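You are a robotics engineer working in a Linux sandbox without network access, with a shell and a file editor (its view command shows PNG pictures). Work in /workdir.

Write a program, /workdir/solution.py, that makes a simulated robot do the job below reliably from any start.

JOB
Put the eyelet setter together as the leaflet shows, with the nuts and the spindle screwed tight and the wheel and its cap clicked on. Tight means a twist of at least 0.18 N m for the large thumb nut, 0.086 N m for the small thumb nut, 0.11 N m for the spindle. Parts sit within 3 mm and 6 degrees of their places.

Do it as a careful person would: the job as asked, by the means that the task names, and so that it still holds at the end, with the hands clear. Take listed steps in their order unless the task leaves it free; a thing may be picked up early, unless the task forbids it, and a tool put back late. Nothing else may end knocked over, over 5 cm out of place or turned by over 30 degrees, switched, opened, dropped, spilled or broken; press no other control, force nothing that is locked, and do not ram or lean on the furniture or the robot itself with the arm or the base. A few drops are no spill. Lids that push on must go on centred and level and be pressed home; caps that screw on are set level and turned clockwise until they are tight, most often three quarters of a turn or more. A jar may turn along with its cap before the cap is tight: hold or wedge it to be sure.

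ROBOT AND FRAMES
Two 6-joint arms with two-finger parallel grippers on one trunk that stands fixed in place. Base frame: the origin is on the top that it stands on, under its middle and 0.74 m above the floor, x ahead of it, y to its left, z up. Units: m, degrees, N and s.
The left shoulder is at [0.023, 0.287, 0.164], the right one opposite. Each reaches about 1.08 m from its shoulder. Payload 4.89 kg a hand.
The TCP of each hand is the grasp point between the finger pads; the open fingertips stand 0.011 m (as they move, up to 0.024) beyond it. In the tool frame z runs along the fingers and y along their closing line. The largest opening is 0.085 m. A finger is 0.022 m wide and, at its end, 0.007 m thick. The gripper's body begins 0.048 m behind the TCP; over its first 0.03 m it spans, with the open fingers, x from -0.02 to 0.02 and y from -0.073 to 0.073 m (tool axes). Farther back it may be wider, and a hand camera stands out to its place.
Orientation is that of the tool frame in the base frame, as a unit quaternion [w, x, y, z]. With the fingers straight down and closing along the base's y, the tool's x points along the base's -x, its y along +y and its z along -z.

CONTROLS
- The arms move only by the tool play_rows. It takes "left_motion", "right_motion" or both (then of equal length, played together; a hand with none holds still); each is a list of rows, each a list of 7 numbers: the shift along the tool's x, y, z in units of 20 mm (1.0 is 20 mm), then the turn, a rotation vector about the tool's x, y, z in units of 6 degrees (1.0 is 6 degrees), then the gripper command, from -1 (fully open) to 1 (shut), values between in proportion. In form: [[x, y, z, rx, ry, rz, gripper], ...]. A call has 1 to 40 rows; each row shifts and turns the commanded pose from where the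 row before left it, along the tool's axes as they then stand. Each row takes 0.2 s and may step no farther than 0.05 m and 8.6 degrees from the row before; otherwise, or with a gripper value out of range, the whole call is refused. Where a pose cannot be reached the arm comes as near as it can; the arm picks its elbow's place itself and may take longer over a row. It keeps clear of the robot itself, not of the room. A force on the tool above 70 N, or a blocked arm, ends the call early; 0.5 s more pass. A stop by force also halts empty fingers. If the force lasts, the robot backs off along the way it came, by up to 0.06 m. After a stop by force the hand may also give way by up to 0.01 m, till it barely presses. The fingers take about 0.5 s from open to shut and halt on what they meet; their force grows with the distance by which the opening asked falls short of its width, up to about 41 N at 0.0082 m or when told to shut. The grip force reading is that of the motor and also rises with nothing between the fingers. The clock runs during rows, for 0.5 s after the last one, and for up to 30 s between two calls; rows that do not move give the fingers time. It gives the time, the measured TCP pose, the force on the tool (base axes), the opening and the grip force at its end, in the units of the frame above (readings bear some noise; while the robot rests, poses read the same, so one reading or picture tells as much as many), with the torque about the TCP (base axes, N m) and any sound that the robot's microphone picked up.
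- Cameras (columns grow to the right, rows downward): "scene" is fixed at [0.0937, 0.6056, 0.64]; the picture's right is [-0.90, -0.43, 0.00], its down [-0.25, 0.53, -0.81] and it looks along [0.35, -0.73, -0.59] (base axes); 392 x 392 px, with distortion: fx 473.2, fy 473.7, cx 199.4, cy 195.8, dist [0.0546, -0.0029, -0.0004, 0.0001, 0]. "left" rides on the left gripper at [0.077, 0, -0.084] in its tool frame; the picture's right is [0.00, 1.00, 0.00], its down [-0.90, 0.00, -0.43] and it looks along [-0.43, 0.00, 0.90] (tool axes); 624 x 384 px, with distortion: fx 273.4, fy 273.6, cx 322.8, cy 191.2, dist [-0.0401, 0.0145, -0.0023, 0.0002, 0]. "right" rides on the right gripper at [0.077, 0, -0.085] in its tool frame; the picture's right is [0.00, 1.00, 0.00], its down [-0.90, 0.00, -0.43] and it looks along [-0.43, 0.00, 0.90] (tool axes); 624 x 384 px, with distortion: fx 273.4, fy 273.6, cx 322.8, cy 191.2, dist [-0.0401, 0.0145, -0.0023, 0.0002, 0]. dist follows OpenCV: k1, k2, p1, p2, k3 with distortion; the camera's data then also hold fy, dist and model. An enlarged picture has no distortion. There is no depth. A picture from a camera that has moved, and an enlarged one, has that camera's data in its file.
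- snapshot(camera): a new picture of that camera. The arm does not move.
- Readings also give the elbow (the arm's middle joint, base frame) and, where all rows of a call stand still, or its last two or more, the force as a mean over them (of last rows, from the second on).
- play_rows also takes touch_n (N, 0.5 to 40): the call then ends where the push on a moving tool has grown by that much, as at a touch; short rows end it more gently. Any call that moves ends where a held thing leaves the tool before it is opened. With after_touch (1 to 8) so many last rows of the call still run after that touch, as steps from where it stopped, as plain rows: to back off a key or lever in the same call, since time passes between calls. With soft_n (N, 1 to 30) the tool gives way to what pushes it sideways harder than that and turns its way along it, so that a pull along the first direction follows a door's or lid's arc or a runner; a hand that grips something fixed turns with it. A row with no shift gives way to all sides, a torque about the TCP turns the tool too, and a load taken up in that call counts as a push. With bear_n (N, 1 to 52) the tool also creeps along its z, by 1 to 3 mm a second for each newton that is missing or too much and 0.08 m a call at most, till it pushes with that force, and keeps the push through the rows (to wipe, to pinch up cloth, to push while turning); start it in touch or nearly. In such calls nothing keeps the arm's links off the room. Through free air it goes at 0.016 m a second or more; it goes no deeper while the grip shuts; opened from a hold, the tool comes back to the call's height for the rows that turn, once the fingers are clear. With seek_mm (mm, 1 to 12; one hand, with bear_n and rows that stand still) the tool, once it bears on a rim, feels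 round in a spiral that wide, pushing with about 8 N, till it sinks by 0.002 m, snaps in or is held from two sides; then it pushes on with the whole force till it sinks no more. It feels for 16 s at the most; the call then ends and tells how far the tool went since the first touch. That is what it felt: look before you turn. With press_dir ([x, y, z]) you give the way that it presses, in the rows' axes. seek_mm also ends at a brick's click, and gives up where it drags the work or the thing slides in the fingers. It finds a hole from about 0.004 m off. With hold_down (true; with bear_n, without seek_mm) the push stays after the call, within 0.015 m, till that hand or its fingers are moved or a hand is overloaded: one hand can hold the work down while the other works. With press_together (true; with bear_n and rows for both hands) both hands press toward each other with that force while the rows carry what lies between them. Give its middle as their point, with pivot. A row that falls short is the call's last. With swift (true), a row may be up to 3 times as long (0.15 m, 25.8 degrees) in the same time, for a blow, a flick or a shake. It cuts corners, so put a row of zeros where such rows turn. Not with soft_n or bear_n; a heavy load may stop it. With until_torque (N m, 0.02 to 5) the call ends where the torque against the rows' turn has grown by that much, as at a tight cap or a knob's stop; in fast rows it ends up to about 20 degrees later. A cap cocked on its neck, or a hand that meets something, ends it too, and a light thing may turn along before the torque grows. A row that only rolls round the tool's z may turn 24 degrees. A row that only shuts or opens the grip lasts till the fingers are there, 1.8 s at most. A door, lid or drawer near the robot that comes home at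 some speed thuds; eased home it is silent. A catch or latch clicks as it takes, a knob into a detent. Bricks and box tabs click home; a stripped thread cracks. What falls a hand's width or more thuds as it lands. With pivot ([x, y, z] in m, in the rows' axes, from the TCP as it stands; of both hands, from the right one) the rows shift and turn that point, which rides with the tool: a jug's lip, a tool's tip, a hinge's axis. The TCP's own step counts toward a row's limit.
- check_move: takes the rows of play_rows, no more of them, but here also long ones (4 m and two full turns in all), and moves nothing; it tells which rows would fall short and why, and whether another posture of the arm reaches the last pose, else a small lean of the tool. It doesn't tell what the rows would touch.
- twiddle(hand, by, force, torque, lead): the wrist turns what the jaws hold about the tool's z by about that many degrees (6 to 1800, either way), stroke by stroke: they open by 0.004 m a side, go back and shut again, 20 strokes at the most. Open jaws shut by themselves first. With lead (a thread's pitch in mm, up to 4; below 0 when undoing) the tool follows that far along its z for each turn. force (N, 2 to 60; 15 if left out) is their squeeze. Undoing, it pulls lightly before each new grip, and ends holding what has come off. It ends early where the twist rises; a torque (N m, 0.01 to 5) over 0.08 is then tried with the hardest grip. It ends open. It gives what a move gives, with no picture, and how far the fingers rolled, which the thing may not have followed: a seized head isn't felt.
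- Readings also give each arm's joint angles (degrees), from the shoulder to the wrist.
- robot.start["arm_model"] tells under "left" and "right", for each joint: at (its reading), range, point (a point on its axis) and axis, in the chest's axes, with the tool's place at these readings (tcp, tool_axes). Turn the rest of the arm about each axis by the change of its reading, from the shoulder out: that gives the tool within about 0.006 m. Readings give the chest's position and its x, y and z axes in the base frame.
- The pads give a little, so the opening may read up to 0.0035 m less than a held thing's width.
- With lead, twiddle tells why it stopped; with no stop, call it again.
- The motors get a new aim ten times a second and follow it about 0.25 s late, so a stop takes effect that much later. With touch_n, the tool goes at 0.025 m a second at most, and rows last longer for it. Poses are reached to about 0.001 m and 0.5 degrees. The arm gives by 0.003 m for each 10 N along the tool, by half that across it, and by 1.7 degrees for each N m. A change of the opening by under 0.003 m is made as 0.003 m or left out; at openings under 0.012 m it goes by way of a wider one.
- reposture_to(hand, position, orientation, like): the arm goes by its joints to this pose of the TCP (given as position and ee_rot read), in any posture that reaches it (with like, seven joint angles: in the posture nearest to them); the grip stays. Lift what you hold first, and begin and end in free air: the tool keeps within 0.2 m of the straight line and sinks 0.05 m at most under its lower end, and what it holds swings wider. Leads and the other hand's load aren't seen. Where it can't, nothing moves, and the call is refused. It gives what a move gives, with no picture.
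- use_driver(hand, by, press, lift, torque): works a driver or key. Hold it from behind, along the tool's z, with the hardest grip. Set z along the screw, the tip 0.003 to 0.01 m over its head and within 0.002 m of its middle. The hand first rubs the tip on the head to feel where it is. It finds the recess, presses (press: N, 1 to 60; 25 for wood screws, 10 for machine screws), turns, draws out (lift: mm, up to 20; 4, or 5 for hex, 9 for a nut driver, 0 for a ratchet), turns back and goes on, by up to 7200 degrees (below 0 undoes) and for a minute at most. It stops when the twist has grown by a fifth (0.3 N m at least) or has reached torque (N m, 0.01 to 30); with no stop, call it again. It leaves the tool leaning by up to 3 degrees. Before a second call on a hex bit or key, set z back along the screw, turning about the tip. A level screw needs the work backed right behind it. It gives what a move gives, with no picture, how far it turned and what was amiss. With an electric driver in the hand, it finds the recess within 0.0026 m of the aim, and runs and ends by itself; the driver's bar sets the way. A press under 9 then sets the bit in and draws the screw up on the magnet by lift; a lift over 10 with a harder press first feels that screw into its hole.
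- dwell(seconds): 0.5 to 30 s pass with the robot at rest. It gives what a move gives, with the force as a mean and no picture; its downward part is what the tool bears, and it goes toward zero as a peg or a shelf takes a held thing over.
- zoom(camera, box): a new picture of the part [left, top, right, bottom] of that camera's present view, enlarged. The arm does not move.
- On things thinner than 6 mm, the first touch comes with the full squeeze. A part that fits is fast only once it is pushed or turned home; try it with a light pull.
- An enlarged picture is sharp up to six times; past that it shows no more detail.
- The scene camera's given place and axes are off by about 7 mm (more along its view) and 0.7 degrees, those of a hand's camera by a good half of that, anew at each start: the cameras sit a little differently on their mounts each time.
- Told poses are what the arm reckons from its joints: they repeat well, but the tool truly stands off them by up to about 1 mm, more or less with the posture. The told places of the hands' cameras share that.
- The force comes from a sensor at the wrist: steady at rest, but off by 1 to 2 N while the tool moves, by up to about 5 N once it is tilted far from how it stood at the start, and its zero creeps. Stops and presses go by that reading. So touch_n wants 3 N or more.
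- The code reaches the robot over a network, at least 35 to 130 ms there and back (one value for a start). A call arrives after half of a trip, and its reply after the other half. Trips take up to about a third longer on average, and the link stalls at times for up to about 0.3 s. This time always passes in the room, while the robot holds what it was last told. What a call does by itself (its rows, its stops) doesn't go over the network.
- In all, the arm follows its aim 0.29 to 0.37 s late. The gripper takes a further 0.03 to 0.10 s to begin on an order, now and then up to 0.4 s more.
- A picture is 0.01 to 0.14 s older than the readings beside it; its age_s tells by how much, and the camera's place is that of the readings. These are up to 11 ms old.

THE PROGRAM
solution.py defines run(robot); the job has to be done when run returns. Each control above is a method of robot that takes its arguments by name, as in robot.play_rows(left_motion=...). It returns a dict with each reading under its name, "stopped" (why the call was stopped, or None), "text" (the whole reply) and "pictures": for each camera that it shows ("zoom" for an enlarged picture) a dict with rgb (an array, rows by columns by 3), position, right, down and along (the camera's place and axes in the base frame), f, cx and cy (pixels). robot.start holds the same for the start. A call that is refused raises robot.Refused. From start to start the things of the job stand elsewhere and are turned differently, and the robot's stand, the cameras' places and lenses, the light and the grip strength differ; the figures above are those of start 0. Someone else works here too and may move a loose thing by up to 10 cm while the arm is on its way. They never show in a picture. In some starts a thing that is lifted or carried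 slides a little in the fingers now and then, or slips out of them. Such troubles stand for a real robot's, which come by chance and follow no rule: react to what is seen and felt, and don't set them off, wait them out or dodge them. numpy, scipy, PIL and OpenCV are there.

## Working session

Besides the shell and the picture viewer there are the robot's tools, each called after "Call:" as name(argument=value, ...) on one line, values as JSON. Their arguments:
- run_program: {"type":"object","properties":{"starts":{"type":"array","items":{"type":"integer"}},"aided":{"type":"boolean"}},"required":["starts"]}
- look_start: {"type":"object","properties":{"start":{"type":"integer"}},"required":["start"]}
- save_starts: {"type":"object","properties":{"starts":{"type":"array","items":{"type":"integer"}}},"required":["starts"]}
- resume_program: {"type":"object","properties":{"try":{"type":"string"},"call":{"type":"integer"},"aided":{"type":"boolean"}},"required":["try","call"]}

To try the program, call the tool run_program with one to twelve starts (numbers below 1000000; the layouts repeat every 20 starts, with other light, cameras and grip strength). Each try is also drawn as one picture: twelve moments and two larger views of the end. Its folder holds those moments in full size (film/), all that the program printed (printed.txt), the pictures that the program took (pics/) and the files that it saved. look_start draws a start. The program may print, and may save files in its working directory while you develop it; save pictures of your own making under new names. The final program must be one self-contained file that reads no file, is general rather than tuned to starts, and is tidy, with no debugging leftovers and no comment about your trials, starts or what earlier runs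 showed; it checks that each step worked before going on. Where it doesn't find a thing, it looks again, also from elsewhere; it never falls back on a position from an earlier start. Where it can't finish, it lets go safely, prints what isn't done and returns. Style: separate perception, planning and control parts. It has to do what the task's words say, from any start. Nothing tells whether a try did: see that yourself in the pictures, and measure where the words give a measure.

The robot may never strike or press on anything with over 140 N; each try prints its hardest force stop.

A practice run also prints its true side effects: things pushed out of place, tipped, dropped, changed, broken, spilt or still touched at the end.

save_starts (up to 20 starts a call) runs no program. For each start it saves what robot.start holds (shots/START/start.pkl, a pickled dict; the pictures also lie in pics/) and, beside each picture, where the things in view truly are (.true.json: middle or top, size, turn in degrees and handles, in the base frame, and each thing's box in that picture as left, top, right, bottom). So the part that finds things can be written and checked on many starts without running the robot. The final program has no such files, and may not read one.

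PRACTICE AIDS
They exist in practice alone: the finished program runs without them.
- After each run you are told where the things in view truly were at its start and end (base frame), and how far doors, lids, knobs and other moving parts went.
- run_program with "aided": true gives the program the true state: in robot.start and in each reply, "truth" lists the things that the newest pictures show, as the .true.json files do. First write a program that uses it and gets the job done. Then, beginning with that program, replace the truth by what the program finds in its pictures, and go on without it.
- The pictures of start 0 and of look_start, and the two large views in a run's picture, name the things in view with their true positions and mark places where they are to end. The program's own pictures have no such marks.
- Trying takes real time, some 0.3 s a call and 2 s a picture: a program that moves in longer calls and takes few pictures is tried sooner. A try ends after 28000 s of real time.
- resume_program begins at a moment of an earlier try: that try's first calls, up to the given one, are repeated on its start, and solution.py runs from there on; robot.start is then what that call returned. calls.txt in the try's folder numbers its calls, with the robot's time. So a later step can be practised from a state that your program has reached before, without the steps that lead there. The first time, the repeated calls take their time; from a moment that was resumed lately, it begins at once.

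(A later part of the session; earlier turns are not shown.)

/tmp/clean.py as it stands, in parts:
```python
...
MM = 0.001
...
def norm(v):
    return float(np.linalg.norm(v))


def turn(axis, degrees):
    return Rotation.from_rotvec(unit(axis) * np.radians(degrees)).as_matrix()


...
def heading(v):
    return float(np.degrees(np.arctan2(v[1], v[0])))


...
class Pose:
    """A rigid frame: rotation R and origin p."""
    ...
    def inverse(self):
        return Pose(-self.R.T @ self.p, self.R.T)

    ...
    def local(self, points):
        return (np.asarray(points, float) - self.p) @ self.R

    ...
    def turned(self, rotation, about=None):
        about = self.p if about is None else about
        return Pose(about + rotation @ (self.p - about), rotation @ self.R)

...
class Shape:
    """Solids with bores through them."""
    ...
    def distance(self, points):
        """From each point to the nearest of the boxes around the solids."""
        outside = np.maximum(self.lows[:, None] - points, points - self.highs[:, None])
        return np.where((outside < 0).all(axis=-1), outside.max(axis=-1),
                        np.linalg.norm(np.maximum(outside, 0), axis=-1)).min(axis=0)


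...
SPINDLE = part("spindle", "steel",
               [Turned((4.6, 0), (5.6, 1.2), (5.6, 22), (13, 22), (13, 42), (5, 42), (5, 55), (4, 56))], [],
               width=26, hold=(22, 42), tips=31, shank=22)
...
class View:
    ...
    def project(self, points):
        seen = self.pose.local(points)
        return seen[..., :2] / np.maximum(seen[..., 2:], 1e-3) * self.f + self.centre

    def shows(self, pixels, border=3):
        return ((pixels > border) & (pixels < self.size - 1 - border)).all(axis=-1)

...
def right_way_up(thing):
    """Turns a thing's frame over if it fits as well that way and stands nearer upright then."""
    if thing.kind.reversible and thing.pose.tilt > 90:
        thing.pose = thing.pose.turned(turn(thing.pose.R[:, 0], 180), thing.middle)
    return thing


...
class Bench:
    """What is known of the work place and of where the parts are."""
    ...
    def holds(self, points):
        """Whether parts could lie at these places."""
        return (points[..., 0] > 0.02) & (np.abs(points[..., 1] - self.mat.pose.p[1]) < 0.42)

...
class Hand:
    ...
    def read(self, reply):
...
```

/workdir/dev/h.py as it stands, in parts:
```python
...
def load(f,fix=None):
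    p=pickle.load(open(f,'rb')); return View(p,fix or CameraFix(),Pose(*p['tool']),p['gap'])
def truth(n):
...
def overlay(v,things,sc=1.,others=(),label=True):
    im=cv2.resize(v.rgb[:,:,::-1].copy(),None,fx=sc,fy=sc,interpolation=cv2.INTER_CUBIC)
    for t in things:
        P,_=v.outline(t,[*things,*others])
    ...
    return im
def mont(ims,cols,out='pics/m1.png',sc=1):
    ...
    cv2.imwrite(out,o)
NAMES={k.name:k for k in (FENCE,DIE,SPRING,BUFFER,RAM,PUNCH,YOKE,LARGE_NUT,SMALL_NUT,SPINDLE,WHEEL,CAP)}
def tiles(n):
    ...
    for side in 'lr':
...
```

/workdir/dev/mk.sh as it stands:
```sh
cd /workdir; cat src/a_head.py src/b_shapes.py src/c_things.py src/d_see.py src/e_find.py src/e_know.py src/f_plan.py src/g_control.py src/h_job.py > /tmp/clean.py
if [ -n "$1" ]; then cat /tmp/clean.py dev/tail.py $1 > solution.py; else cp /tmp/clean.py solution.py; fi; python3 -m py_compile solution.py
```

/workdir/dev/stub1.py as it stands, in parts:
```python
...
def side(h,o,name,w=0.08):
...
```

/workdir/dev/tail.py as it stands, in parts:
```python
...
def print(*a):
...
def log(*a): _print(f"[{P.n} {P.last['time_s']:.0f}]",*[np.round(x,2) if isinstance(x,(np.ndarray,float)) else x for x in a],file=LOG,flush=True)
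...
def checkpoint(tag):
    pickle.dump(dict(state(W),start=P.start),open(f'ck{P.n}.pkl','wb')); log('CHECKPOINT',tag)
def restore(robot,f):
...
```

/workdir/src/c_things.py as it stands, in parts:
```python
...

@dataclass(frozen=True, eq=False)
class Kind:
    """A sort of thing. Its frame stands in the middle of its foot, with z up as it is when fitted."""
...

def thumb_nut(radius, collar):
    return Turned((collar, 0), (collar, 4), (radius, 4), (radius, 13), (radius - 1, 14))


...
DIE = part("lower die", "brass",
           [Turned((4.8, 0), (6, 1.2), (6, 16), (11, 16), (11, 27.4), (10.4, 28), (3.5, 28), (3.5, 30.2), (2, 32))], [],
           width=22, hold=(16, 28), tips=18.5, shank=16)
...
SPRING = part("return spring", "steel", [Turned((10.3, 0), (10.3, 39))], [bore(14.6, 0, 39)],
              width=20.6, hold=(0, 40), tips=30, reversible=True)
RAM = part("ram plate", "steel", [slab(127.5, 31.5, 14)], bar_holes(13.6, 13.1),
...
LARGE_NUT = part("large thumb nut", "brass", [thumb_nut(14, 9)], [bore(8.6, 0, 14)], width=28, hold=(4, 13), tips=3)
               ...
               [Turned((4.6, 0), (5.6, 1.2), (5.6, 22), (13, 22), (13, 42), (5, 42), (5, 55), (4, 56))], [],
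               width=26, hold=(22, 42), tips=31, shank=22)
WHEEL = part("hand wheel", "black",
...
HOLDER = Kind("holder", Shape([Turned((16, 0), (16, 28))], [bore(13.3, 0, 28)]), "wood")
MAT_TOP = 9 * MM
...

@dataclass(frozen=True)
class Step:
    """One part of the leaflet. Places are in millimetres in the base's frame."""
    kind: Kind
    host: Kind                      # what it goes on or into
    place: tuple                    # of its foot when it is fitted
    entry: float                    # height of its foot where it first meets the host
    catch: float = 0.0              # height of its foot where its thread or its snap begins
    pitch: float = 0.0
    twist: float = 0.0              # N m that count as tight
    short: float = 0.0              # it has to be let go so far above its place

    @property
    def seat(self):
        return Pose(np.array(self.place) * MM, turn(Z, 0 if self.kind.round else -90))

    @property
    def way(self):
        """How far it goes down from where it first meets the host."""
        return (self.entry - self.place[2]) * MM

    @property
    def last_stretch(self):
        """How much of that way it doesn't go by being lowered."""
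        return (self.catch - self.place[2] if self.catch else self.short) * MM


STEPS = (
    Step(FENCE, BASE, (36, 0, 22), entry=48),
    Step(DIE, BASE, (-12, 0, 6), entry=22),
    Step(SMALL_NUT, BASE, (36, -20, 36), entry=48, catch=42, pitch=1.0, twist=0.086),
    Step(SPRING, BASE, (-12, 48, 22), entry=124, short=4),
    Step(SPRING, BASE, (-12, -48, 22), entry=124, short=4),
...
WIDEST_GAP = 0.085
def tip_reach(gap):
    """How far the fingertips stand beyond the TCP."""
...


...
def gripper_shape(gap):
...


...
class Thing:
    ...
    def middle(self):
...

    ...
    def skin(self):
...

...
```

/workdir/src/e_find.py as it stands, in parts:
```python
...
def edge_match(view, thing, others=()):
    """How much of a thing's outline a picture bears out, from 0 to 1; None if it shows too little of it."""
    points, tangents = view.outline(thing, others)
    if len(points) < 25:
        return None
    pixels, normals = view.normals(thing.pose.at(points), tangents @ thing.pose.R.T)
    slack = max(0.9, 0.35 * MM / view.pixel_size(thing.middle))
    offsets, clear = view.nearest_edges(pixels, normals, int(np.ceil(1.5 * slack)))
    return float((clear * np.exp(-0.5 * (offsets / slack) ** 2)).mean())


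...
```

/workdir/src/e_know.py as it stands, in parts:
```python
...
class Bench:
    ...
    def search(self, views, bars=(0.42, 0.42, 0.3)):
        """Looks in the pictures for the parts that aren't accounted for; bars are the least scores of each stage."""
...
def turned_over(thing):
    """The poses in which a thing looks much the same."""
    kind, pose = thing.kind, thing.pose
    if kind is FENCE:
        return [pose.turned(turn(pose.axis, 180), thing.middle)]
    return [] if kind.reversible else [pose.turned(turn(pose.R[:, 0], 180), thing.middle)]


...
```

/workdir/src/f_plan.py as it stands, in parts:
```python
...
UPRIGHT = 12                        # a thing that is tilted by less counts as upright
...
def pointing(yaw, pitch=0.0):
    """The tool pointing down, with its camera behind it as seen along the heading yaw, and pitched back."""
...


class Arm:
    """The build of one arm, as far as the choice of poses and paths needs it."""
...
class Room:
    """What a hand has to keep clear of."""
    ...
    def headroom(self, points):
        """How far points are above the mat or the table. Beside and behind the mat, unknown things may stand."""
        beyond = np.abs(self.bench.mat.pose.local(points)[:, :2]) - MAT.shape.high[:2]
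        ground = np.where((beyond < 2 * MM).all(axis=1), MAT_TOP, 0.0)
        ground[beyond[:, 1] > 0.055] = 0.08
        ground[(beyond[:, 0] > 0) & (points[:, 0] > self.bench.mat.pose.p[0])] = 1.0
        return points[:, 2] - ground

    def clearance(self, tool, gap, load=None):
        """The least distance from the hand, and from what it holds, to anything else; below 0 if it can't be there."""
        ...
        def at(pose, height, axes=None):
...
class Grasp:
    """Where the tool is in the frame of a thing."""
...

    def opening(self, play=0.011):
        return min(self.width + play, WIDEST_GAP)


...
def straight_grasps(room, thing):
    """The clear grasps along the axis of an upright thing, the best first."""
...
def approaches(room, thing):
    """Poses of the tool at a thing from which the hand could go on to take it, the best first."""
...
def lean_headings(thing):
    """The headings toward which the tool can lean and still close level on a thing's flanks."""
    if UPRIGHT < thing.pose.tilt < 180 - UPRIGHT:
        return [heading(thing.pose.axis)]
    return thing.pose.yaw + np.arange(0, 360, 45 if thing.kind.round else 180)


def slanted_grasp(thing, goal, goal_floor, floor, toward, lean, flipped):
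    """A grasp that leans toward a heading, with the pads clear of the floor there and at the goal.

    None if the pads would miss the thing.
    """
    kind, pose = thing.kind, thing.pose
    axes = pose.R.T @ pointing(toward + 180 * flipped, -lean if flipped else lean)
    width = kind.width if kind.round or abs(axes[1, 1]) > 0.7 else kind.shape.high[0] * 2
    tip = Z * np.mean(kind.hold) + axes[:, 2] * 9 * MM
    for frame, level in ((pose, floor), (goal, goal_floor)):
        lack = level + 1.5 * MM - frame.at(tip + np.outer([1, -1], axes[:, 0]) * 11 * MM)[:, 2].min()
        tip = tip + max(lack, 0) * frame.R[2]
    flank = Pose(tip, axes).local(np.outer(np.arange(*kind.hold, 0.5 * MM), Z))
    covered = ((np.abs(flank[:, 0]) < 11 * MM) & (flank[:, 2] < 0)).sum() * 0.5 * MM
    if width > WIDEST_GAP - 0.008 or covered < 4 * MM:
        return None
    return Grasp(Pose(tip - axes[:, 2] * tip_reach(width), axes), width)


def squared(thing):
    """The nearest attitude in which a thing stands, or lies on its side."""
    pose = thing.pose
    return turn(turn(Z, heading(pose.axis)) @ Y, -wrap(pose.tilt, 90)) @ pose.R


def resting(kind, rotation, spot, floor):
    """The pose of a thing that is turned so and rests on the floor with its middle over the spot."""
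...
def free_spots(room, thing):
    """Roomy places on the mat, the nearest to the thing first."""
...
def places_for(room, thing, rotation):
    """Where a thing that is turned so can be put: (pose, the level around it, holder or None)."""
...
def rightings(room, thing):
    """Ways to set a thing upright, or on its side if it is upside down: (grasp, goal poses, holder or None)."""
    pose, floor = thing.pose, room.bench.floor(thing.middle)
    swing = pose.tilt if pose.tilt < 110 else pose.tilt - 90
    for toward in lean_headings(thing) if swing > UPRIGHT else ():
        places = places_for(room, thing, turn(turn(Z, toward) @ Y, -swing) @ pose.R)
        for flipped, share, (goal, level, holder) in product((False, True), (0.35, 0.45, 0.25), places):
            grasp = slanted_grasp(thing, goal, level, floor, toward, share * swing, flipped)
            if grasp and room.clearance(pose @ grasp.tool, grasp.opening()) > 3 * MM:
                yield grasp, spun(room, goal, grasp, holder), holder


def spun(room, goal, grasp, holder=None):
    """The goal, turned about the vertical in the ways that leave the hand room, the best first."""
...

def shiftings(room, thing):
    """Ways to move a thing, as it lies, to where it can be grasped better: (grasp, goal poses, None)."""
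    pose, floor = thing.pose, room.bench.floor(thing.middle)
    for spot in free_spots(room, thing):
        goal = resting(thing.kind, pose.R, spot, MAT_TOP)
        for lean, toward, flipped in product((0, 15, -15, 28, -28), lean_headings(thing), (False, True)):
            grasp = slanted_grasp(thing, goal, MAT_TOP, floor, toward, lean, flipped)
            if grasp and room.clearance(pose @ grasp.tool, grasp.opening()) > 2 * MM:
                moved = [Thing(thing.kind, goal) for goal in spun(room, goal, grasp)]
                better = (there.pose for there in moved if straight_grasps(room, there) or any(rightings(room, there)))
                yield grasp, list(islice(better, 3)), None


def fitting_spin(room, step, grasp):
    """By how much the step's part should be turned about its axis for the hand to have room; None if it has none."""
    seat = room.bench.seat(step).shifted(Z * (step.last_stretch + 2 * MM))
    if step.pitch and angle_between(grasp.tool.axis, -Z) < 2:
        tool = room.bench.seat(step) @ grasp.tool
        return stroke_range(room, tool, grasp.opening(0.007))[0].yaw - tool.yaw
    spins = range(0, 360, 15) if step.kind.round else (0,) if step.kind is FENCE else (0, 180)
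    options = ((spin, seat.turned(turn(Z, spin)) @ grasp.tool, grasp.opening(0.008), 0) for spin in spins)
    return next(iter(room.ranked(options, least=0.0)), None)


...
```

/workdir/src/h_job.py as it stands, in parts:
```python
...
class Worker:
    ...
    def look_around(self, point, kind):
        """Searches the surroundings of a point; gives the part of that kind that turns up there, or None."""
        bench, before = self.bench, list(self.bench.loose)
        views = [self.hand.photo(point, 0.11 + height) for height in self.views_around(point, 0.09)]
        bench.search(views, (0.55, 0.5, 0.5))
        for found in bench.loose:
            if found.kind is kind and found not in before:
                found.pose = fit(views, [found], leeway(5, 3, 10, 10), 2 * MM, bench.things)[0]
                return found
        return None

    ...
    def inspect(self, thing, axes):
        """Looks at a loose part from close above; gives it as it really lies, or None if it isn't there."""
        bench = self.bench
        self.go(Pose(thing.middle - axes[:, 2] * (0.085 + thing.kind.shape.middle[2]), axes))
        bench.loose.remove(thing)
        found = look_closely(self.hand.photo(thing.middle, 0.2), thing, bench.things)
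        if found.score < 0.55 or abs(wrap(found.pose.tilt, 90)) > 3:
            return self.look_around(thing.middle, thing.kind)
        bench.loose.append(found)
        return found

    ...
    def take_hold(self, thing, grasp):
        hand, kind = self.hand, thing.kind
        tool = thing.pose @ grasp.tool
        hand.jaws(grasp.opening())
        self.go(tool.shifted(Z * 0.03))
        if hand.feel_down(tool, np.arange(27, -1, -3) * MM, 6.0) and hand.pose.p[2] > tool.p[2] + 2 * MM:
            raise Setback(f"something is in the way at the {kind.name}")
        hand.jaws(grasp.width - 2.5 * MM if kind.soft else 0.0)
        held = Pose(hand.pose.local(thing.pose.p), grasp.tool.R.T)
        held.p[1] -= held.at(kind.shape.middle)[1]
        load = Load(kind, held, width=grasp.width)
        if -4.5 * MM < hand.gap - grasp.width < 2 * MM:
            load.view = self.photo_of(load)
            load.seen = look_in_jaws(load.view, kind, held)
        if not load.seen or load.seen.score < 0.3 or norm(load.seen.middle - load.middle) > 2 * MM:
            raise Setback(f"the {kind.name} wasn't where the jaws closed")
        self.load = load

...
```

View /workdir/pics/m1.png

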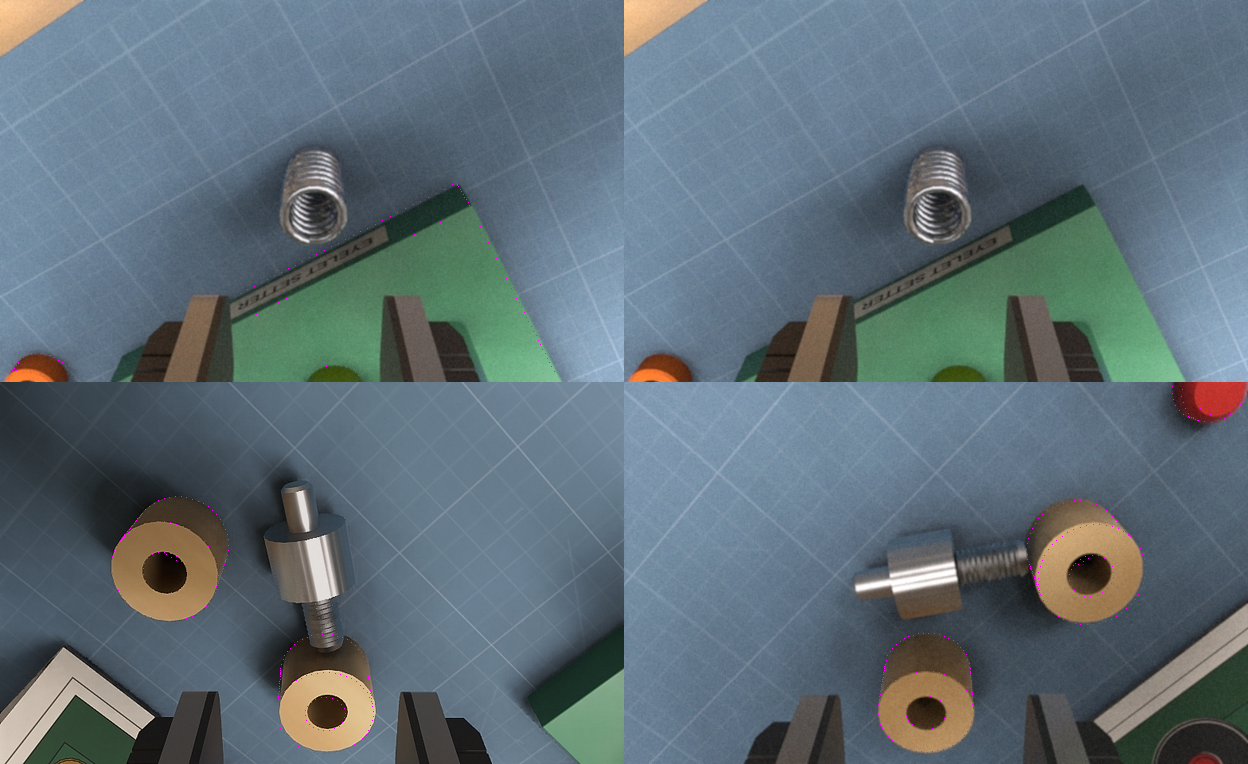

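```bash
cd /workdir
cat dev/det2.sh; ls dev; python3 - <<'EE'
import pickle,glob,json,numpy as np
for n in range(20,40):
    d=glob.glob(f'/workdir/runs/01[23]_start{n}')[0]
    o=[]
    for f in glob.glob(f'/workdir/shots/{n%20}/pics/*.true.json'):
        o+=[t for t in json.load(open(f))['things'] if t['name']=='spindle']
    e=[t for k in('truth.pkl','truth2.pkl') for t in pickle.load(open(d+'/'+k,'rb')) or [] if t['name']=='spindle']
    print(n%20,[(t['centre'][:2],t['yaw']) for t in o[:1]+e])
EE
```

```text
export OMP_NUM_THREADS=1; (python3 dev/det2.py $(seq 20 29) > /tmp/a.txt 2>&1 & python3 dev/det2.py $(seq 30 39) > /tmp/b.txt 2>&1; wait); cat /tmp/a.txt /tmp/b.txt
base0.py
c1.py
cal.pkl
cal.py
cal2.py
cal3.py
calib0.py
col.py
corr0.pkl
det.py
det2.py
det2.sh
detsum.py
e1.py
e10.py
e11.py
e2.py
e3.py
e4.py
e5.py
e6.py
e7.py
e8.py
e9.py
gridov.py
h.py
mk.sh
mont.py
none.py
prof.py
r1.py
r2.py
res.sh
show.py
stitch.py
stub1.py
tail.py
util.py
0 [([0.491, -0.21], -122.0), ([0.491, -0.21], -122.0), ([0.491, -0.21], -122.0)]
1 [([0.467, -0.074], 16.0), ([0.467, -0.074], 16.0), ([0.467, -0.074], 16.0)]
2 [([0.461, -0.116], 56.0), ([0.461, -0.116], 56.0), ([0.461, -0.116], 56.0)]
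3 [([0.46, -0.213], -96.0), ([0.46, -0.213], -96.0), ([0.46, -0.213], -96.0)]
4 [([0.486, 0.024], 150.0), ([0.486, 0.024], 150.0), ([0.486, 0.024], 150.0)]
5 [([0.287, -0.275], 51.0), ([0.287, -0.275], 51.0), ([0.287, -0.275], 51.0)]
6 [([0.451, -0.033], -40.0), ([0.451, -0.032], -40.0), ([0.451, -0.032], -40.0)]
7 [([0.44, -0.229], 67.0), ([0.44, -0.229], 67.0), ([0.44, -0.229], 67.0)]
8 [([0.306, -0.323], 73.0), ([0.306, -0.323], 73.0), ([0.306, -0.323], 73.0)]
9 [([0.52, -0.285], -152.0), ([0.52, -0.285], -152.0), ([0.52, -0.285], -152.0)]
10 [([0.364, -0.283], 131.0), ([0.364, -0.283], 131.0), ([0.364, -0.283], 131.0)]
11 [([0.426, -0.149], 129.0), ([0.426, -0.149], 130.0), ([0.426, -0.149], 130.0)]
12 [([0.369, -0.337], -52.0), ([0.369, -0.337], -52.0), ([0.369, -0.337], -52.0)]
13 [([0.537, -0.217], -178.0), ([0.537, -0.217], -178.0), ([0.537, -0.217], -178.0)]
14 [([0.423, -0.231], -7.0), ([0.423, -0.231], -7.0), ([0.423, -0.231], -7.0)]
15 [([0.39, -0.191], -11.0), ([0.39, -0.191], -11.0), ([0.39, -0.191], -11.0)]
16 [([0.468, -0.387], -63.0), ([0.468, -0.387], -63.0), ([0.468, -0.387], -63.0)]
17 [([0.397, -0.317], 131.0), ([0.397, -0.317], 131.0), ([0.397, -0.317], 131.0)]
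18 [([0.332, -0.258], -3.0), ([0.332, -0.258], -3.0), ([0.332, -0.258], -3.0)]
19 [([0.428, -0.29], -57.0), ([0.428, -0.29], -57.0), ([0.428, -0.29], -57.0)]
```

```bash
cd /workdir; cat dev/det2.py | head -30; python3 - <<'EE'
import os; os.chdir('/workdir')
p='src/c_things.py'; s=open(p).read()
a=s.index('@dataclass(frozen=True, eq=False)\nclass Kind'); b=s.index('def thumb_nut')
s=s[:a]+'''@dataclass(frozen=True)
class Hold:
    """A stretch of a thing, along its z, that the jaws can close on."""
    width: float
    low: float
    high: float


@dataclass(frozen=True, eq=False)
class Kind:
    """A sort of thing. Its frame stands in the middle of its foot, with z up as it is when fitted."""
    name: str
    shape: Shape
    colour: str = None
    holds: tuple = ()               # the best first
    tips: float = 0.0               # z of the fingertips in a straight grasp
    round: bool = True
    reversible: bool = False        # fits as well upside down
    shank: float = 0.0              # so much of it goes into a holder
    soft: bool = False

    @property
    def width(self):
        return self.holds[0].width


def part(name, colour, solids, bores, holds, tips, shank=0, **traits):
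    holds = tuple(Hold(*np.multiply(hold, MM)) for hold in holds)
    return Kind(name, Shape(solids, bores), colour, holds, tips * MM, shank=shank * MM, **traits)


'''+s[b:]
import re
s=re.sub(r"width=([\d.]+), hold=\(([\d.]+), ([\d.]+)\)",r"holds=[(\1, \2, \3)]",s)
s=s.replace("holds=[(22, 16, 28)]","holds=[(22, 16, 28), (12, 0, 16)]").replace("holds=[(20, 26, 37)]","holds=[(20, 26, 37), (12, 0, 26)]").replace("holds=[(26, 22, 42)]","holds=[(26, 22, 42), (11.5, 0, 22), (10, 42, 56)]")
open(p,'w').write(s)

p='src/f_plan.py'; s=open(p).read()
a=s.index('def slanted_grasp'); b=s.index('def squared')
s=s[:a]+'''def slanted_grasp(thing, goal, goal_floor, floor, axes, hold, along=0.0):
    """A grasp with the tool's axes so, and with the pads clear of the floor there and at the goal.

    The pads meet the hold so far along the thing from its middle. None if they would miss it.
    """
    kind, pose = thing.kind, thing.pose
    axes = pose.R.T @ axes
    width = hold.width if kind.round or abs(axes[1, 1]) > 0.7 else kind.shape.high[0 if abs(axes[0, 1]) > 0.7 else 2] * 2
    tip = Z * (hold.low + hold.high) / 2 + (Z if kind.round else X) * along + axes[:, 2] * min(9 * MM, 0.45 * width)
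    for frame, level in ((pose, floor), (goal, goal_floor)):
        lack = level + 1.5 * MM - frame.at(tip + np.outer([1, -1], axes[:, 0]) * 11 * MM)[:, 2].min()
        tip = tip + max(lack, 0) * frame.R[2]
    flank = Pose(tip, axes).local(np.outer(np.arange(hold.low, hold.high, 0.5 * MM), Z) + X * along * (not kind.round))
    covered = ((np.abs(flank[:, 0]) < 11 * MM) & (flank[:, 2] < 0)).sum() * 0.5 * MM
    grasp = Grasp(Pose(tip - axes[:, 2] * tip_reach(width), axes), width)
    snug = gripper_shape(round(width + 2 * MM, 3)).distance(grasp.tool.local(kind.shape.skin)).min() > 0
    return grasp if snug and width < WIDEST_GAP - 0.008 and covered >= 4 * MM else None


def leaning(toward, lean, flipped):
    """The axes of the tool as it leans toward a heading, with its camera on the one or the other side."""
    return pointing(toward + 180, -lean) if flipped else pointing(toward, lean)


'''+s[b:]
s=s.replace("grasp = slanted_grasp(thing, goal, level, floor, toward, share * swing, flipped)","grasp = slanted_grasp(thing, goal, level, floor, leaning(toward, share * swing, flipped), thing.kind.holds[0])")
a=s.index('def shiftings'); b=s.index('def fitting_spin')
s=s[:a]+'''def shiftings(room, thing):
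    """Ways to move a thing, as it lies, to where it can be grasped better: (grasp, goal poses, None)."""
    kind, pose, floor = thing.kind, thing.pose, room.bench.floor(thing.middle)
    goals = [resting(kind, pose.R, spot, MAT_TOP) for spot in free_spots(room, thing)]
    offsets = (0, 6, -6) if kind.round else (0, 15, -15, 30, -30)
    ways = product(kind.holds, offsets, (0, 15, -15, 28, -28), lean_headings(thing), (False, True)) if goals else ()
    for hold, along, lean, toward, flipped in ways:
        grasp = slanted_grasp(thing, goals[0], MAT_TOP, floor, leaning(toward, lean, flipped), hold, along * MM)
        if grasp and room.clearance(pose @ grasp.tool, grasp.opening()) > 1.5 * MM:
            moved = (Thing(kind, turned) for goal in goals for turned in spun(room, goal, grasp))
            better = (there.pose for there in moved if straight_grasps(room, there) or any(rightings(room, there)))
            yield grasp, list(islice(better, 3)), None


'''+s[b:]
open(p,'w').write(s)
EE
cat > dev/plan.py <<'EE'
exec(open('/workdir/dev/h.py').read())
start=pickle.load(open('shots/0/start.pkl','rb'))
arms=[Arm(start,s) for s in('left','right')]
def bench_of(n):
    f=f'dev/bench{n}.pkl'
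    d=pickle.load(open(f,'rb')); K=dict(NAMES,holder=HOLDER)
    b=Bench(Pose(*d['base']),[a.foot for a in arms])
    T=[Thing(K[k],Pose(p,R)) for k,p,R in d['things']]
    b.holders=[t for t in T if t.kind is HOLDER]; b.loose=[right_way_up(t) for t in T if t.kind is not HOLDER]
    return b
def solve(b,t,depth=0):
    """list of operations that get t into the hand"""
    for arm in sorted(arms,key=lambda a:-a.outward*t.middle[1]):
        if norm((t.middle-arm.foot)[:2])>.72: continue
        room=Room(b,arm,[t])
        if not approaches(room,t): continue
        if straight_grasps(room,t): return ['pick']
        if depth<3:
            for name,ways in(('right',rightings),('shift',shiftings)):
                for g,goals,h in ways(room,t):
                    if goals:
                        t.pose=goals[0]; r=solve(b,t,depth+1); return [f'{name}{g.width/MM:.0f}']+r
    return ['FAIL']
if __name__=='__main__':
  rng=np.random.default_rng(int(sys.argv[1])); moved=int(sys.argv[1])>0
  for n in map(int,sys.argv[2:]):
    b=bench_of(n); out=[]; t0=time.time()
    for st in STEPS:
        t=next(t for t in b.loose if t.kind is st.kind)
        if moved and st.kind is not DIE:
            for _ in range(50):
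                d=turn(Z,rng.uniform(0,360))@X*rng.uniform(.03,.1); m=t.middle+d
                c=Thing(t.kind,resting(t.kind,turn(Z,rng.uniform(-30,30))@t.pose.R,m,b.floor(m)))
                P=np.vstack([o.skin for o in b.things if o is not t])
                if t.kind.shape.distance(c.pose.local(P)).min()>.012 and len({b.floor(p) for p in c.skin[::7]})==1: t.pose=c.pose; break
        where=np.round(t.middle[:2],3); r=solve(b,t)
        if r!=['pick'] and r!=['right26','pick']: out.append((st.kind.name,where.tolist(),r))
        b.loose.remove(t); b.fitted.append(Thing(st.kind,b.seat(st)))
    print(n,f'{time.time()-t0:.0f}s',out,flush=True)
EE
```

```text
exec(open('/workdir/dev/h.py').read())
for n in map(int,sys.argv[1:]):
    vs,b=tiles(n); t0=time.time(); bench=Bench(b.pose,[[.06,.42],[.06,-.42]]); m0=bench.mat.pose; l0=bench.leaflet.pose
    bench.fit_furniture(vs); bench.search(vs); tr=truth(n); s=''
    for o in bench.loose:
        c=[t for t in tr if t['name']==o.kind.name]
        if not c: s+=f' ?{o.kind.name} {o.score:.2f}'; continue
        near=min(c,key=lambda t:norm(o.middle-t['centre'])); d=norm(o.middle-near['centre']); dt=abs(near['tilt']-o.pose.tilt)
        if d>.006 or dt>8 or o.score<.52: s+=f' [{o.kind.name} sc{o.score:.2f} d{d/MM:.0f} tilt{o.pose.tilt:.0f}/{near["tilt"]}]'
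        if o.kind is FENCE and abs(wrap(o.pose.yaw-near['yaw']))>5: s+=f' fenceyaw{o.pose.yaw:.0f}/{near["yaw"]}'
        if o.kind is SPINDLE and abs(wrap(heading(o.pose.axis)-near["yaw"]+180))>5: s+=f' sp{wrap(heading(o.pose.axis)-near["yaw"]):.0f}'
    print(n,round(time.time()-t0,1),'H',len(bench.holders),'miss',[k.name for k in bench.missing()],np.round((bench.mat.pose.p-m0.p)[:2]/MM),np.round((bench.leaflet.pose.p-l0.p)[:2]/MM),s,flush=True)
    pickle.dump([(t.kind.name,t.pose.p,t.pose.R,t.score) for t in bench.loose+bench.holders],open(f'/tmp/found{n}.pkl','wb'))
```

```bash
cd /workdir; python3 - <<'EE'
p='src/f_plan.py'; s=open(p).read()
s=s.replace("    width = hold.width if kind.round or abs(axes[1, 1]) > 0.7 else kind.shape.high[0 if abs(axes[0, 1]) > 0.7 else 2] * 2\n","    width = hold.width if kind.round or abs(axes[1, 1]) > 0.7 else 2 * kind.shape.high[0]\n")
open(p,'w').write(s)
p='dev/det2.py'; s=open(p).read()
s=s.replace("pickle.dump([(t.kind.name,t.pose.p,t.pose.R,t.score) for t in bench.loose+bench.holders],open(f'/tmp/found{n}.pkl','wb'))","pickle.dump(dict(base=(b.pose.p,b.pose.R),things=[(t.kind.name,t.pose.p,t.pose.R) for t in bench.loose+bench.holders]),open(f'dev/bench{n%20}.pkl','wb'))")
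open(p,'w').write(s)
EE
sh dev/det2.sh | cut -c1-170; export OMP_NUM_THREADS=1; (python3 dev/plan.py 0 $(seq 0 9) > /tmp/a.txt 2>&1 & python3 dev/plan.py 0 $(seq 10 19) > /tmp/b.txt 2>&1; wait); cat /tmp/a.txt /tmp/b.txt | cut -c1-250
```

```text
20 9.9 H 3 miss [] [-0. -0.] [3. 2.]  [spindle sc0.47 d2 tilt90/90]
21 9.5 H 3 miss [] [-0.  1.] [4. 3.]  [spindle sc0.50 d1 tilt90/90]
22 8.9 H 3 miss [] [-1.  2.] [3. 4.]  [return spring sc0.52 d1 tilt0/0] [spindle sc0.45 d2 tilt90/90]
23 9.0 H 3 miss [] [-1.  0.] [3. 2.]  [large thumb nut sc0.44 d5 tilt0/38] [spindle sc0.45 d1 tilt90/90]
24 8.8 H 3 miss [] [-0.  1.] [ 3. -2.] 
25 8.3 H 3 miss [] [ 0. -0.] [ 4. -2.] 
26 8.0 H 3 miss [] [0. 0.] [4. 3.] 
27 8.8 H 3 miss [] [-1.  0.] [ 3. -2.] 
28 7.0 H 3 miss [] [0. 0.] [ 3. -2.]  [return spring sc0.52 d1 tilt0/0] [hub cap sc0.46 d2 tilt0/0]
29 8.6 H 3 miss [] [ 0. -0.] [ 2. -1.]  [spindle sc0.51 d1 tilt90/90]
30 8.9 H 3 miss [] [ 0. -0.] [4. 1.] 
31 9.9 H 3 miss [] [-0.  0.] [ 4. -2.] 
32 8.9 H 3 miss [] [-0.  0.] [ 2. -2.]  [spindle sc0.50 d1 tilt90/90]
33 8.7 H 3 miss [] [-1.  1.] [3. 3.] 
34 9.5 H 3 miss [] [-0.  0.] [ 3. -2.] 
35 8.7 H 3 miss [] [-0. -0.] [ 4. -2.] 
36 8.1 H 3 miss [] [-1. -0.] [3. 2.]  [spindle sc0.44 d0 tilt90/90]
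37 8.9 H 3 miss [] [-1.  0.] [2. 2.]  sp147
38 8.0 H 3 miss [] [-0. -0.] [ 4. -2.] 
39 8.9 H 3 miss [] [-0.  0.] [3. 3.]  [spindle sc0.47 d2 tilt90/90]
0 10s []
1 13s [('return spring', [0.286, -0.363], ['shift21', 'pick']), ('large thumb nut', [0.264, -0.276], ['shift28', 'pick']), ('spindle', [0.466, -0.075], ['shift26', 'right26', 'pick'])]
2 11s [('buffer', [0.241, 0.329], ['shift22', 'pick']), ('spindle', [0.46, -0.115], ['FAIL'])]
3 10s [('large thumb nut', [0.202, 0.157], ['shift28', 'pick']), ('spindle', [0.461, -0.213], ['shift26', 'right26', 'pick'])]
4 12s [('spindle', [0.486, 0.024], ['shift26', 'right26', 'pick'])]
5 10s [('large thumb nut', [0.216, 0.237], ['shift28', 'pick']), ('spindle', [0.287, -0.275], ['shift26', 'right26', 'pick'])]
6 11s [('large thumb nut', [0.155, 0.21], ['shift28', 'pick']), ('spindle', [0.451, -0.032], ['shift10', 'right26', 'pick'])]
7 11s [('return spring', [0.226, 0.315], ['shift21', 'pick']), ('large thumb nut', [0.162, 0.26], ['shift28', 'pick']), ('spindle', [0.441, -0.229], ['shift26', 'right26', 'pick'])]
8 7s [('spindle', [0.306, -0.324], ['shift26', 'right26', 'pick'])]
9 8s [('ram plate', [0.191, 0.234], ['shift32', 'pick']), ('spindle', [0.519, -0.285], ['shift26', 'right26', 'pick'])]
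10 12s [('cloth fence', [0.132, -0.017], ['right72', 'pick']), ('yoke', [0.257, -0.28], ['shift34', 'pick']), ('spindle', [0.365, -0.284], ['shift26', 'right26', 'pick']), ('hand wheel', [0.252, 0.318], ['shift58', 'pick'])]
11 12s [('buffer', [0.213, -0.224], ['shift22', 'pick']), ('yoke', [0.269, -0.374], ['shift34', 'pick'])]
12 12s [('ram plate', [0.195, 0.231], ['shift32', 'pick']), ('top punch', [0.253, -0.33], ['shift20', 'pick']), ('hub cap', [0.29, -0.33], ['shift19', 'pick'])]
13 11s [('buffer', [0.282, 0.315], ['shift22', 'pick']), ('spindle', [0.537, -0.216], ['shift26', 'right26', 'pick'])]
14 9s []
15 11s [('buffer', [0.147, 0.205], ['shift22', 'right22', 'pick']), ('top punch', [0.242, -0.332], ['shift20', 'pick']), ('spindle', [0.39, -0.19], ['shift26', 'right26', 'pick'])]
16 11s [('large thumb nut', [0.153, -0.204], ['shift28', 'pick'])]
17 11s [('large thumb nut', [0.204, 0.103], ['right28', 'pick'])]
18 14s [('yoke', [0.274, -0.354], ['shift34', 'pick']), ('large thumb nut', [0.215, -0.225], ['shift28', 'pick']), ('large thumb nut', [0.116, 0.026], ['shift28', 'pick']), ('spindle', [0.332, -0.258], ['shift26', 'right26', 'pick'])]
19 11s [('large thumb nut', [0.096, 0.043], ['shift28', 'pick'])]
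```

```bash
cd /workdir; python3 - <<'EE'
p='src/f_plan.py'; s=open(p).read()
s=s.replace("def opening(self, play=0.011):","def opening(self, play=0.009):")
a=s.index('def shiftings'); b=s.index('def fitting_spin')
s=s[:a]+'''def any_grasps(thing, goal, goal_floor, floor):
    """The grasps with which a thing can be moved as it lies, the surest first."""
    kind = thing.kind
    offsets = (0, 6 * MM, -6 * MM) if kind.round else (0, 0.015, -0.015, 0.03, -0.03)
    for hold, along, lean, toward, flipped in product(kind.holds, offsets, (0, 15, -15, 28, -28),
                                                      lean_headings(thing), (False, True)):
        yield slanted_grasp(thing, goal, goal_floor, floor, leaning(toward, lean, flipped), hold, along)
    if kind is SPINDLE and abs(thing.pose.tilt - 90) < UPRIGHT:
        yield from (endwise_grasp(thing, side) for side in (90, -90))


def endwise_grasp(thing, side):
    """A grasp on the end faces of the thickest part of a lying thing, above its thin ends."""
    thick, thin = thing.kind.holds[:2]
    length = thick.high - thick.low
    place = thing.pose.at(Z * (thick.low + length / 2)) + Z * (thin.width / 2 + MM + tip_reach(length))
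    return Grasp(thing.pose.inverse() @ Pose(place, pointing(heading(thing.pose.axis) + side)), length)


def shiftings(room, thing):
    """Ways to move a thing, as it lies, to where it can be grasped better: (grasp, goal poses, holder or None)."""
    for goal, level, holder in places_for(room, thing, thing.pose.R):
        for grasp in filter(None, any_grasps(thing, goal, level, room.bench.floor(thing.middle))):
            if room.clearance(thing.pose @ grasp.tool, grasp.opening()) > 1.5 * MM:
                moved = (Thing(thing.kind, pose) for pose in spun(room, goal, grasp, holder))
                better = (there.pose for there in moved if straight_grasps(room, there) or any(rightings(room, there)))
                yield grasp, list(islice(better, 3)), holder


'''+s[b:]
open(p,'w').write(s)
p='src/h_job.py'; s=open(p).read()
s=s.replace('''        held = Pose(hand.pose.local(thing.pose.p), grasp.tool.R.T)
        held.p[1] -= held.at(kind.shape.middle)[1]
''','''        held = grasp.tool.inverse()
        held.p[[0, 2]] = hand.pose.local(thing.pose.p)[[0, 2]]
''')
open(p,'w').write(s)
p='dev/plan.py'; s=open(p).read()
s=s.replace("if r!=['pick'] and r!=['right26','pick']:","if 'FAIL' in r or len(r)>3 or not moved and r[0] in('shift20','shift10'):")
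open(p,'w').write(s)
EE
export OMP_NUM_THREADS=1; (python3 dev/plan.py 0 2 6 12; python3 dev/plan.py 1 $(seq 0 9) ) > /tmp/a.txt 2>&1 & python3 dev/plan.py 1 $(seq 10 19) > /tmp/b.txt 2>&1; wait; cat /tmp/a.txt /tmp/b.txt | cut -c1-250
```

```text
2 12s [('spindle', [0.46, -0.115], ['shift20', 'right26', 'pick'])]
6 11s [('spindle', [0.451, -0.032], ['shift10', 'right26', 'pick'])]
12 12s [('top punch', [0.253, -0.33], ['shift20', 'pick'])]
0 12s []
1 11s []
2 9s []
3 16s []
4 12s []
5 10s [('hand wheel', [0.664, 0.241], ['FAIL']), ('hub cap', [0.384, -0.378], ['FAIL'])]
6 9s []
7 10s [('return spring', [0.141, 0.308], ['FAIL']), ('large thumb nut', [0.13, 0.333], ['FAIL'])]
8 11s []
9 9s []
10 14s [('cloth fence', [0.181, -0.034], ['shift72', 'shift72', 'shift72', 'FAIL'])]
11 13s []
12 9s []
13 11s []
14 10s []
15 11s []
16 10s [('cloth fence', [0.189, -0.017], ['FAIL'])]
17 9s []
18 12s []
19 12s []
```

```bash
cd /workdir; python3 - <<'EE'
p='src/f_plan.py'; s=open(p).read()
s=s.replace("45 if thing.kind.round else 180)","45 if thing.kind.round else 90)")
s=s.replace('''                better = (there.pose for there in moved if straight_grasps(room, there) or any(rightings(room, there)))
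''','''                better = (there.pose for there in moved if is_handy(room, there))
''')
s=s.replace('''def shiftings(room''','''def is_handy(room, thing):
    """Whether a thing can be taken straight, or be set upright, where it lies."""
    return bool(straight_grasps(room, thing)) or any(goals for _, goals, _ in rightings(room, thing))


def shiftings(room''')
s=s.replace('''        ground[beyond[:, 1] > 0.055] = 0.08
''','''        strange = np.all([beyond[:, 1] > 0.055, *(np.linalg.norm(points - thing.middle, axis=1) > 0.08 for thing in self.but)], axis=0)
        ground[strange] = 0.08
''')
open(p,'w').write(s)
p='src/c_things.py'; s=open(p).read()
s=s.replace("    soft: bool = False\n","    soft: bool = False\n    crisp: float = 1.0              # how well its edges show in a picture\n")
s=s.replace("tips=30, reversible=True)","tips=30, reversible=True, crisp=0.75)").replace("tips=31, shank=22)","tips=31, shank=22, crisp=0.8)")
open(p,'w').write(s)
p='src/e_find.py'; s=open(p).read()
s=s.replace("return float((clear * np.exp(-0.5 * (offsets / slack) ** 2)).mean())","return float((clear * np.exp(-0.5 * (offsets / slack) ** 2)).mean()) / thing.kind.crisp")
open(p,'w').write(s)
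p='src/h_job.py'; s=open(p).read()
s=s.replace("if found.score < 0.55 or","if found.score < 0.52 or").replace("(0.55, 0.5, 0.5)","(0.5, 0.48, 0.48)")
open(p,'w').write(s)
EE
sh dev/det2.sh | cut -c1-170 | grep "\]  [^ ]\|miss \['"; cat > /tmp/t.py <<'EE'
exec(open('/workdir/dev/plan.py').read().split("if __name__")[0])
vs,_=tiles(37); b=bench_of(17); sp=[t for t in b.loose if t.kind is SPINDLE][0]; nut=[t for t in b.loose if t.kind is LARGE_NUT and t.pose.tilt>10][0]
print(sp.middle,heading(sp.pose.axis),[(t['centre'],t['yaw']) for t in truth(37) if t['name']=='spindle'])
ims=[]
for th in(sp,nut):
  for v in vs:
    u=v.project(th.middle)
    if v.shows(u,45): x,y=(u*3).astype(int); ims.append(overlay(v,[th],3,label=False)[y-120:y+120,x-120:x+120])
mont(ims[:10],5)
EE
python3 /tmp/t.py
```

```text
23 8.6 H 3 miss [] [-1.  0.] [3. 2.]  [large thumb nut sc0.44 d5 tilt0/38]
28 7.8 H 3 miss [] [0. 0.] [ 3. -2.]  [hub cap sc0.46 d2 tilt0/0]
37 8.7 H 3 miss [] [-1.  0.] [2. 2.]  sp147
[ 0.3981111  -0.31561304  0.02187819] -81.70592694077818 [([0.397, -0.317, 0.022], 131.0)]
```

View /workdir/pics/m1.png

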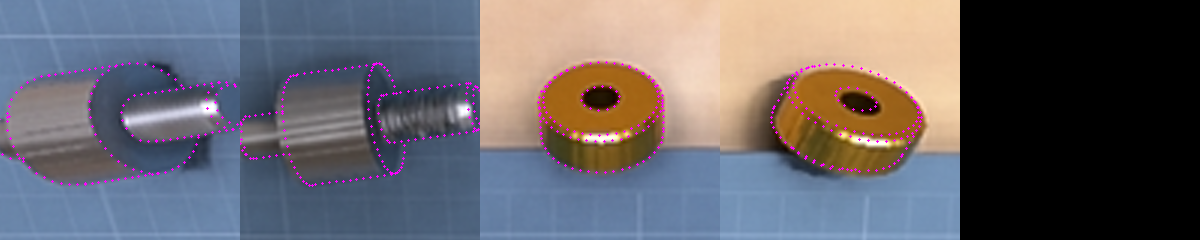

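```bash
cd /workdir; python3 - <<'EE'
p='src/e_know.py'; s=open(p).read()
s=s.replace('''    return [] if kind.reversible else [pose.turned(turn(pose.R[:, 0], 180), thing.middle)]
''','''    hold = kind.holds[0]
    pivot = pose.at(Z * (hold.low + hold.high) / 2) if abs(pose.tilt - 90) < 20 else thing.middle
    return [] if kind.reversible else [pose.turned(turn(pose.R[:, 0], 180), pivot)]
''')
open(p,'w').write(s)
EE
sh dev/mk.sh dev/none.py; cat > dev/sum.sh <<'EE'
# sum.sh RUNPREFIX: the unusual lines of each log
for d in /workdir/runs/$1*; do echo "== $(basename $d)"; python3 - $d/log.txt <<'PY'
import sys,re
step='';seen=0
for l in open(sys.argv[1]):
    l=l.rstrip()
    if 'CHECKPOINT' in l: step=l; continue
    m=re.search(r'(close|inhand|examine|setter)\D*?(-?[\d.]+)',l)
    odd=any(k in l for k in('SETBACK','SLID','around','Traceback','Error','PRINT Stopped','END','examine None')) or ' ! ' in l and 'snap' not in l
    if ' close ' in l and float(re.search(r' (\d\.\d+) \[',l)[1])<.55: odd=True
    if ' inhand ' in l and float(l.split()[3])<.5: odd=True
    if ' setter ' in l and 'moved' in l and float(l.split()[3])<.45: odd=True
    if ' examine (' in l and float(l.rsplit(',',1)[1].strip(' )'))<.52: odd=True
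    if odd:
        seen+=1
        if seen>int(__import__('os').environ.get('N',14)) and 'END' not in l and 'Stopped' not in l: continue
        if step: print(step.replace('CHECKPOINT','#')); step=''
        print('  ',l[:150])
PY
done
EE
```

```text
(no output)
```

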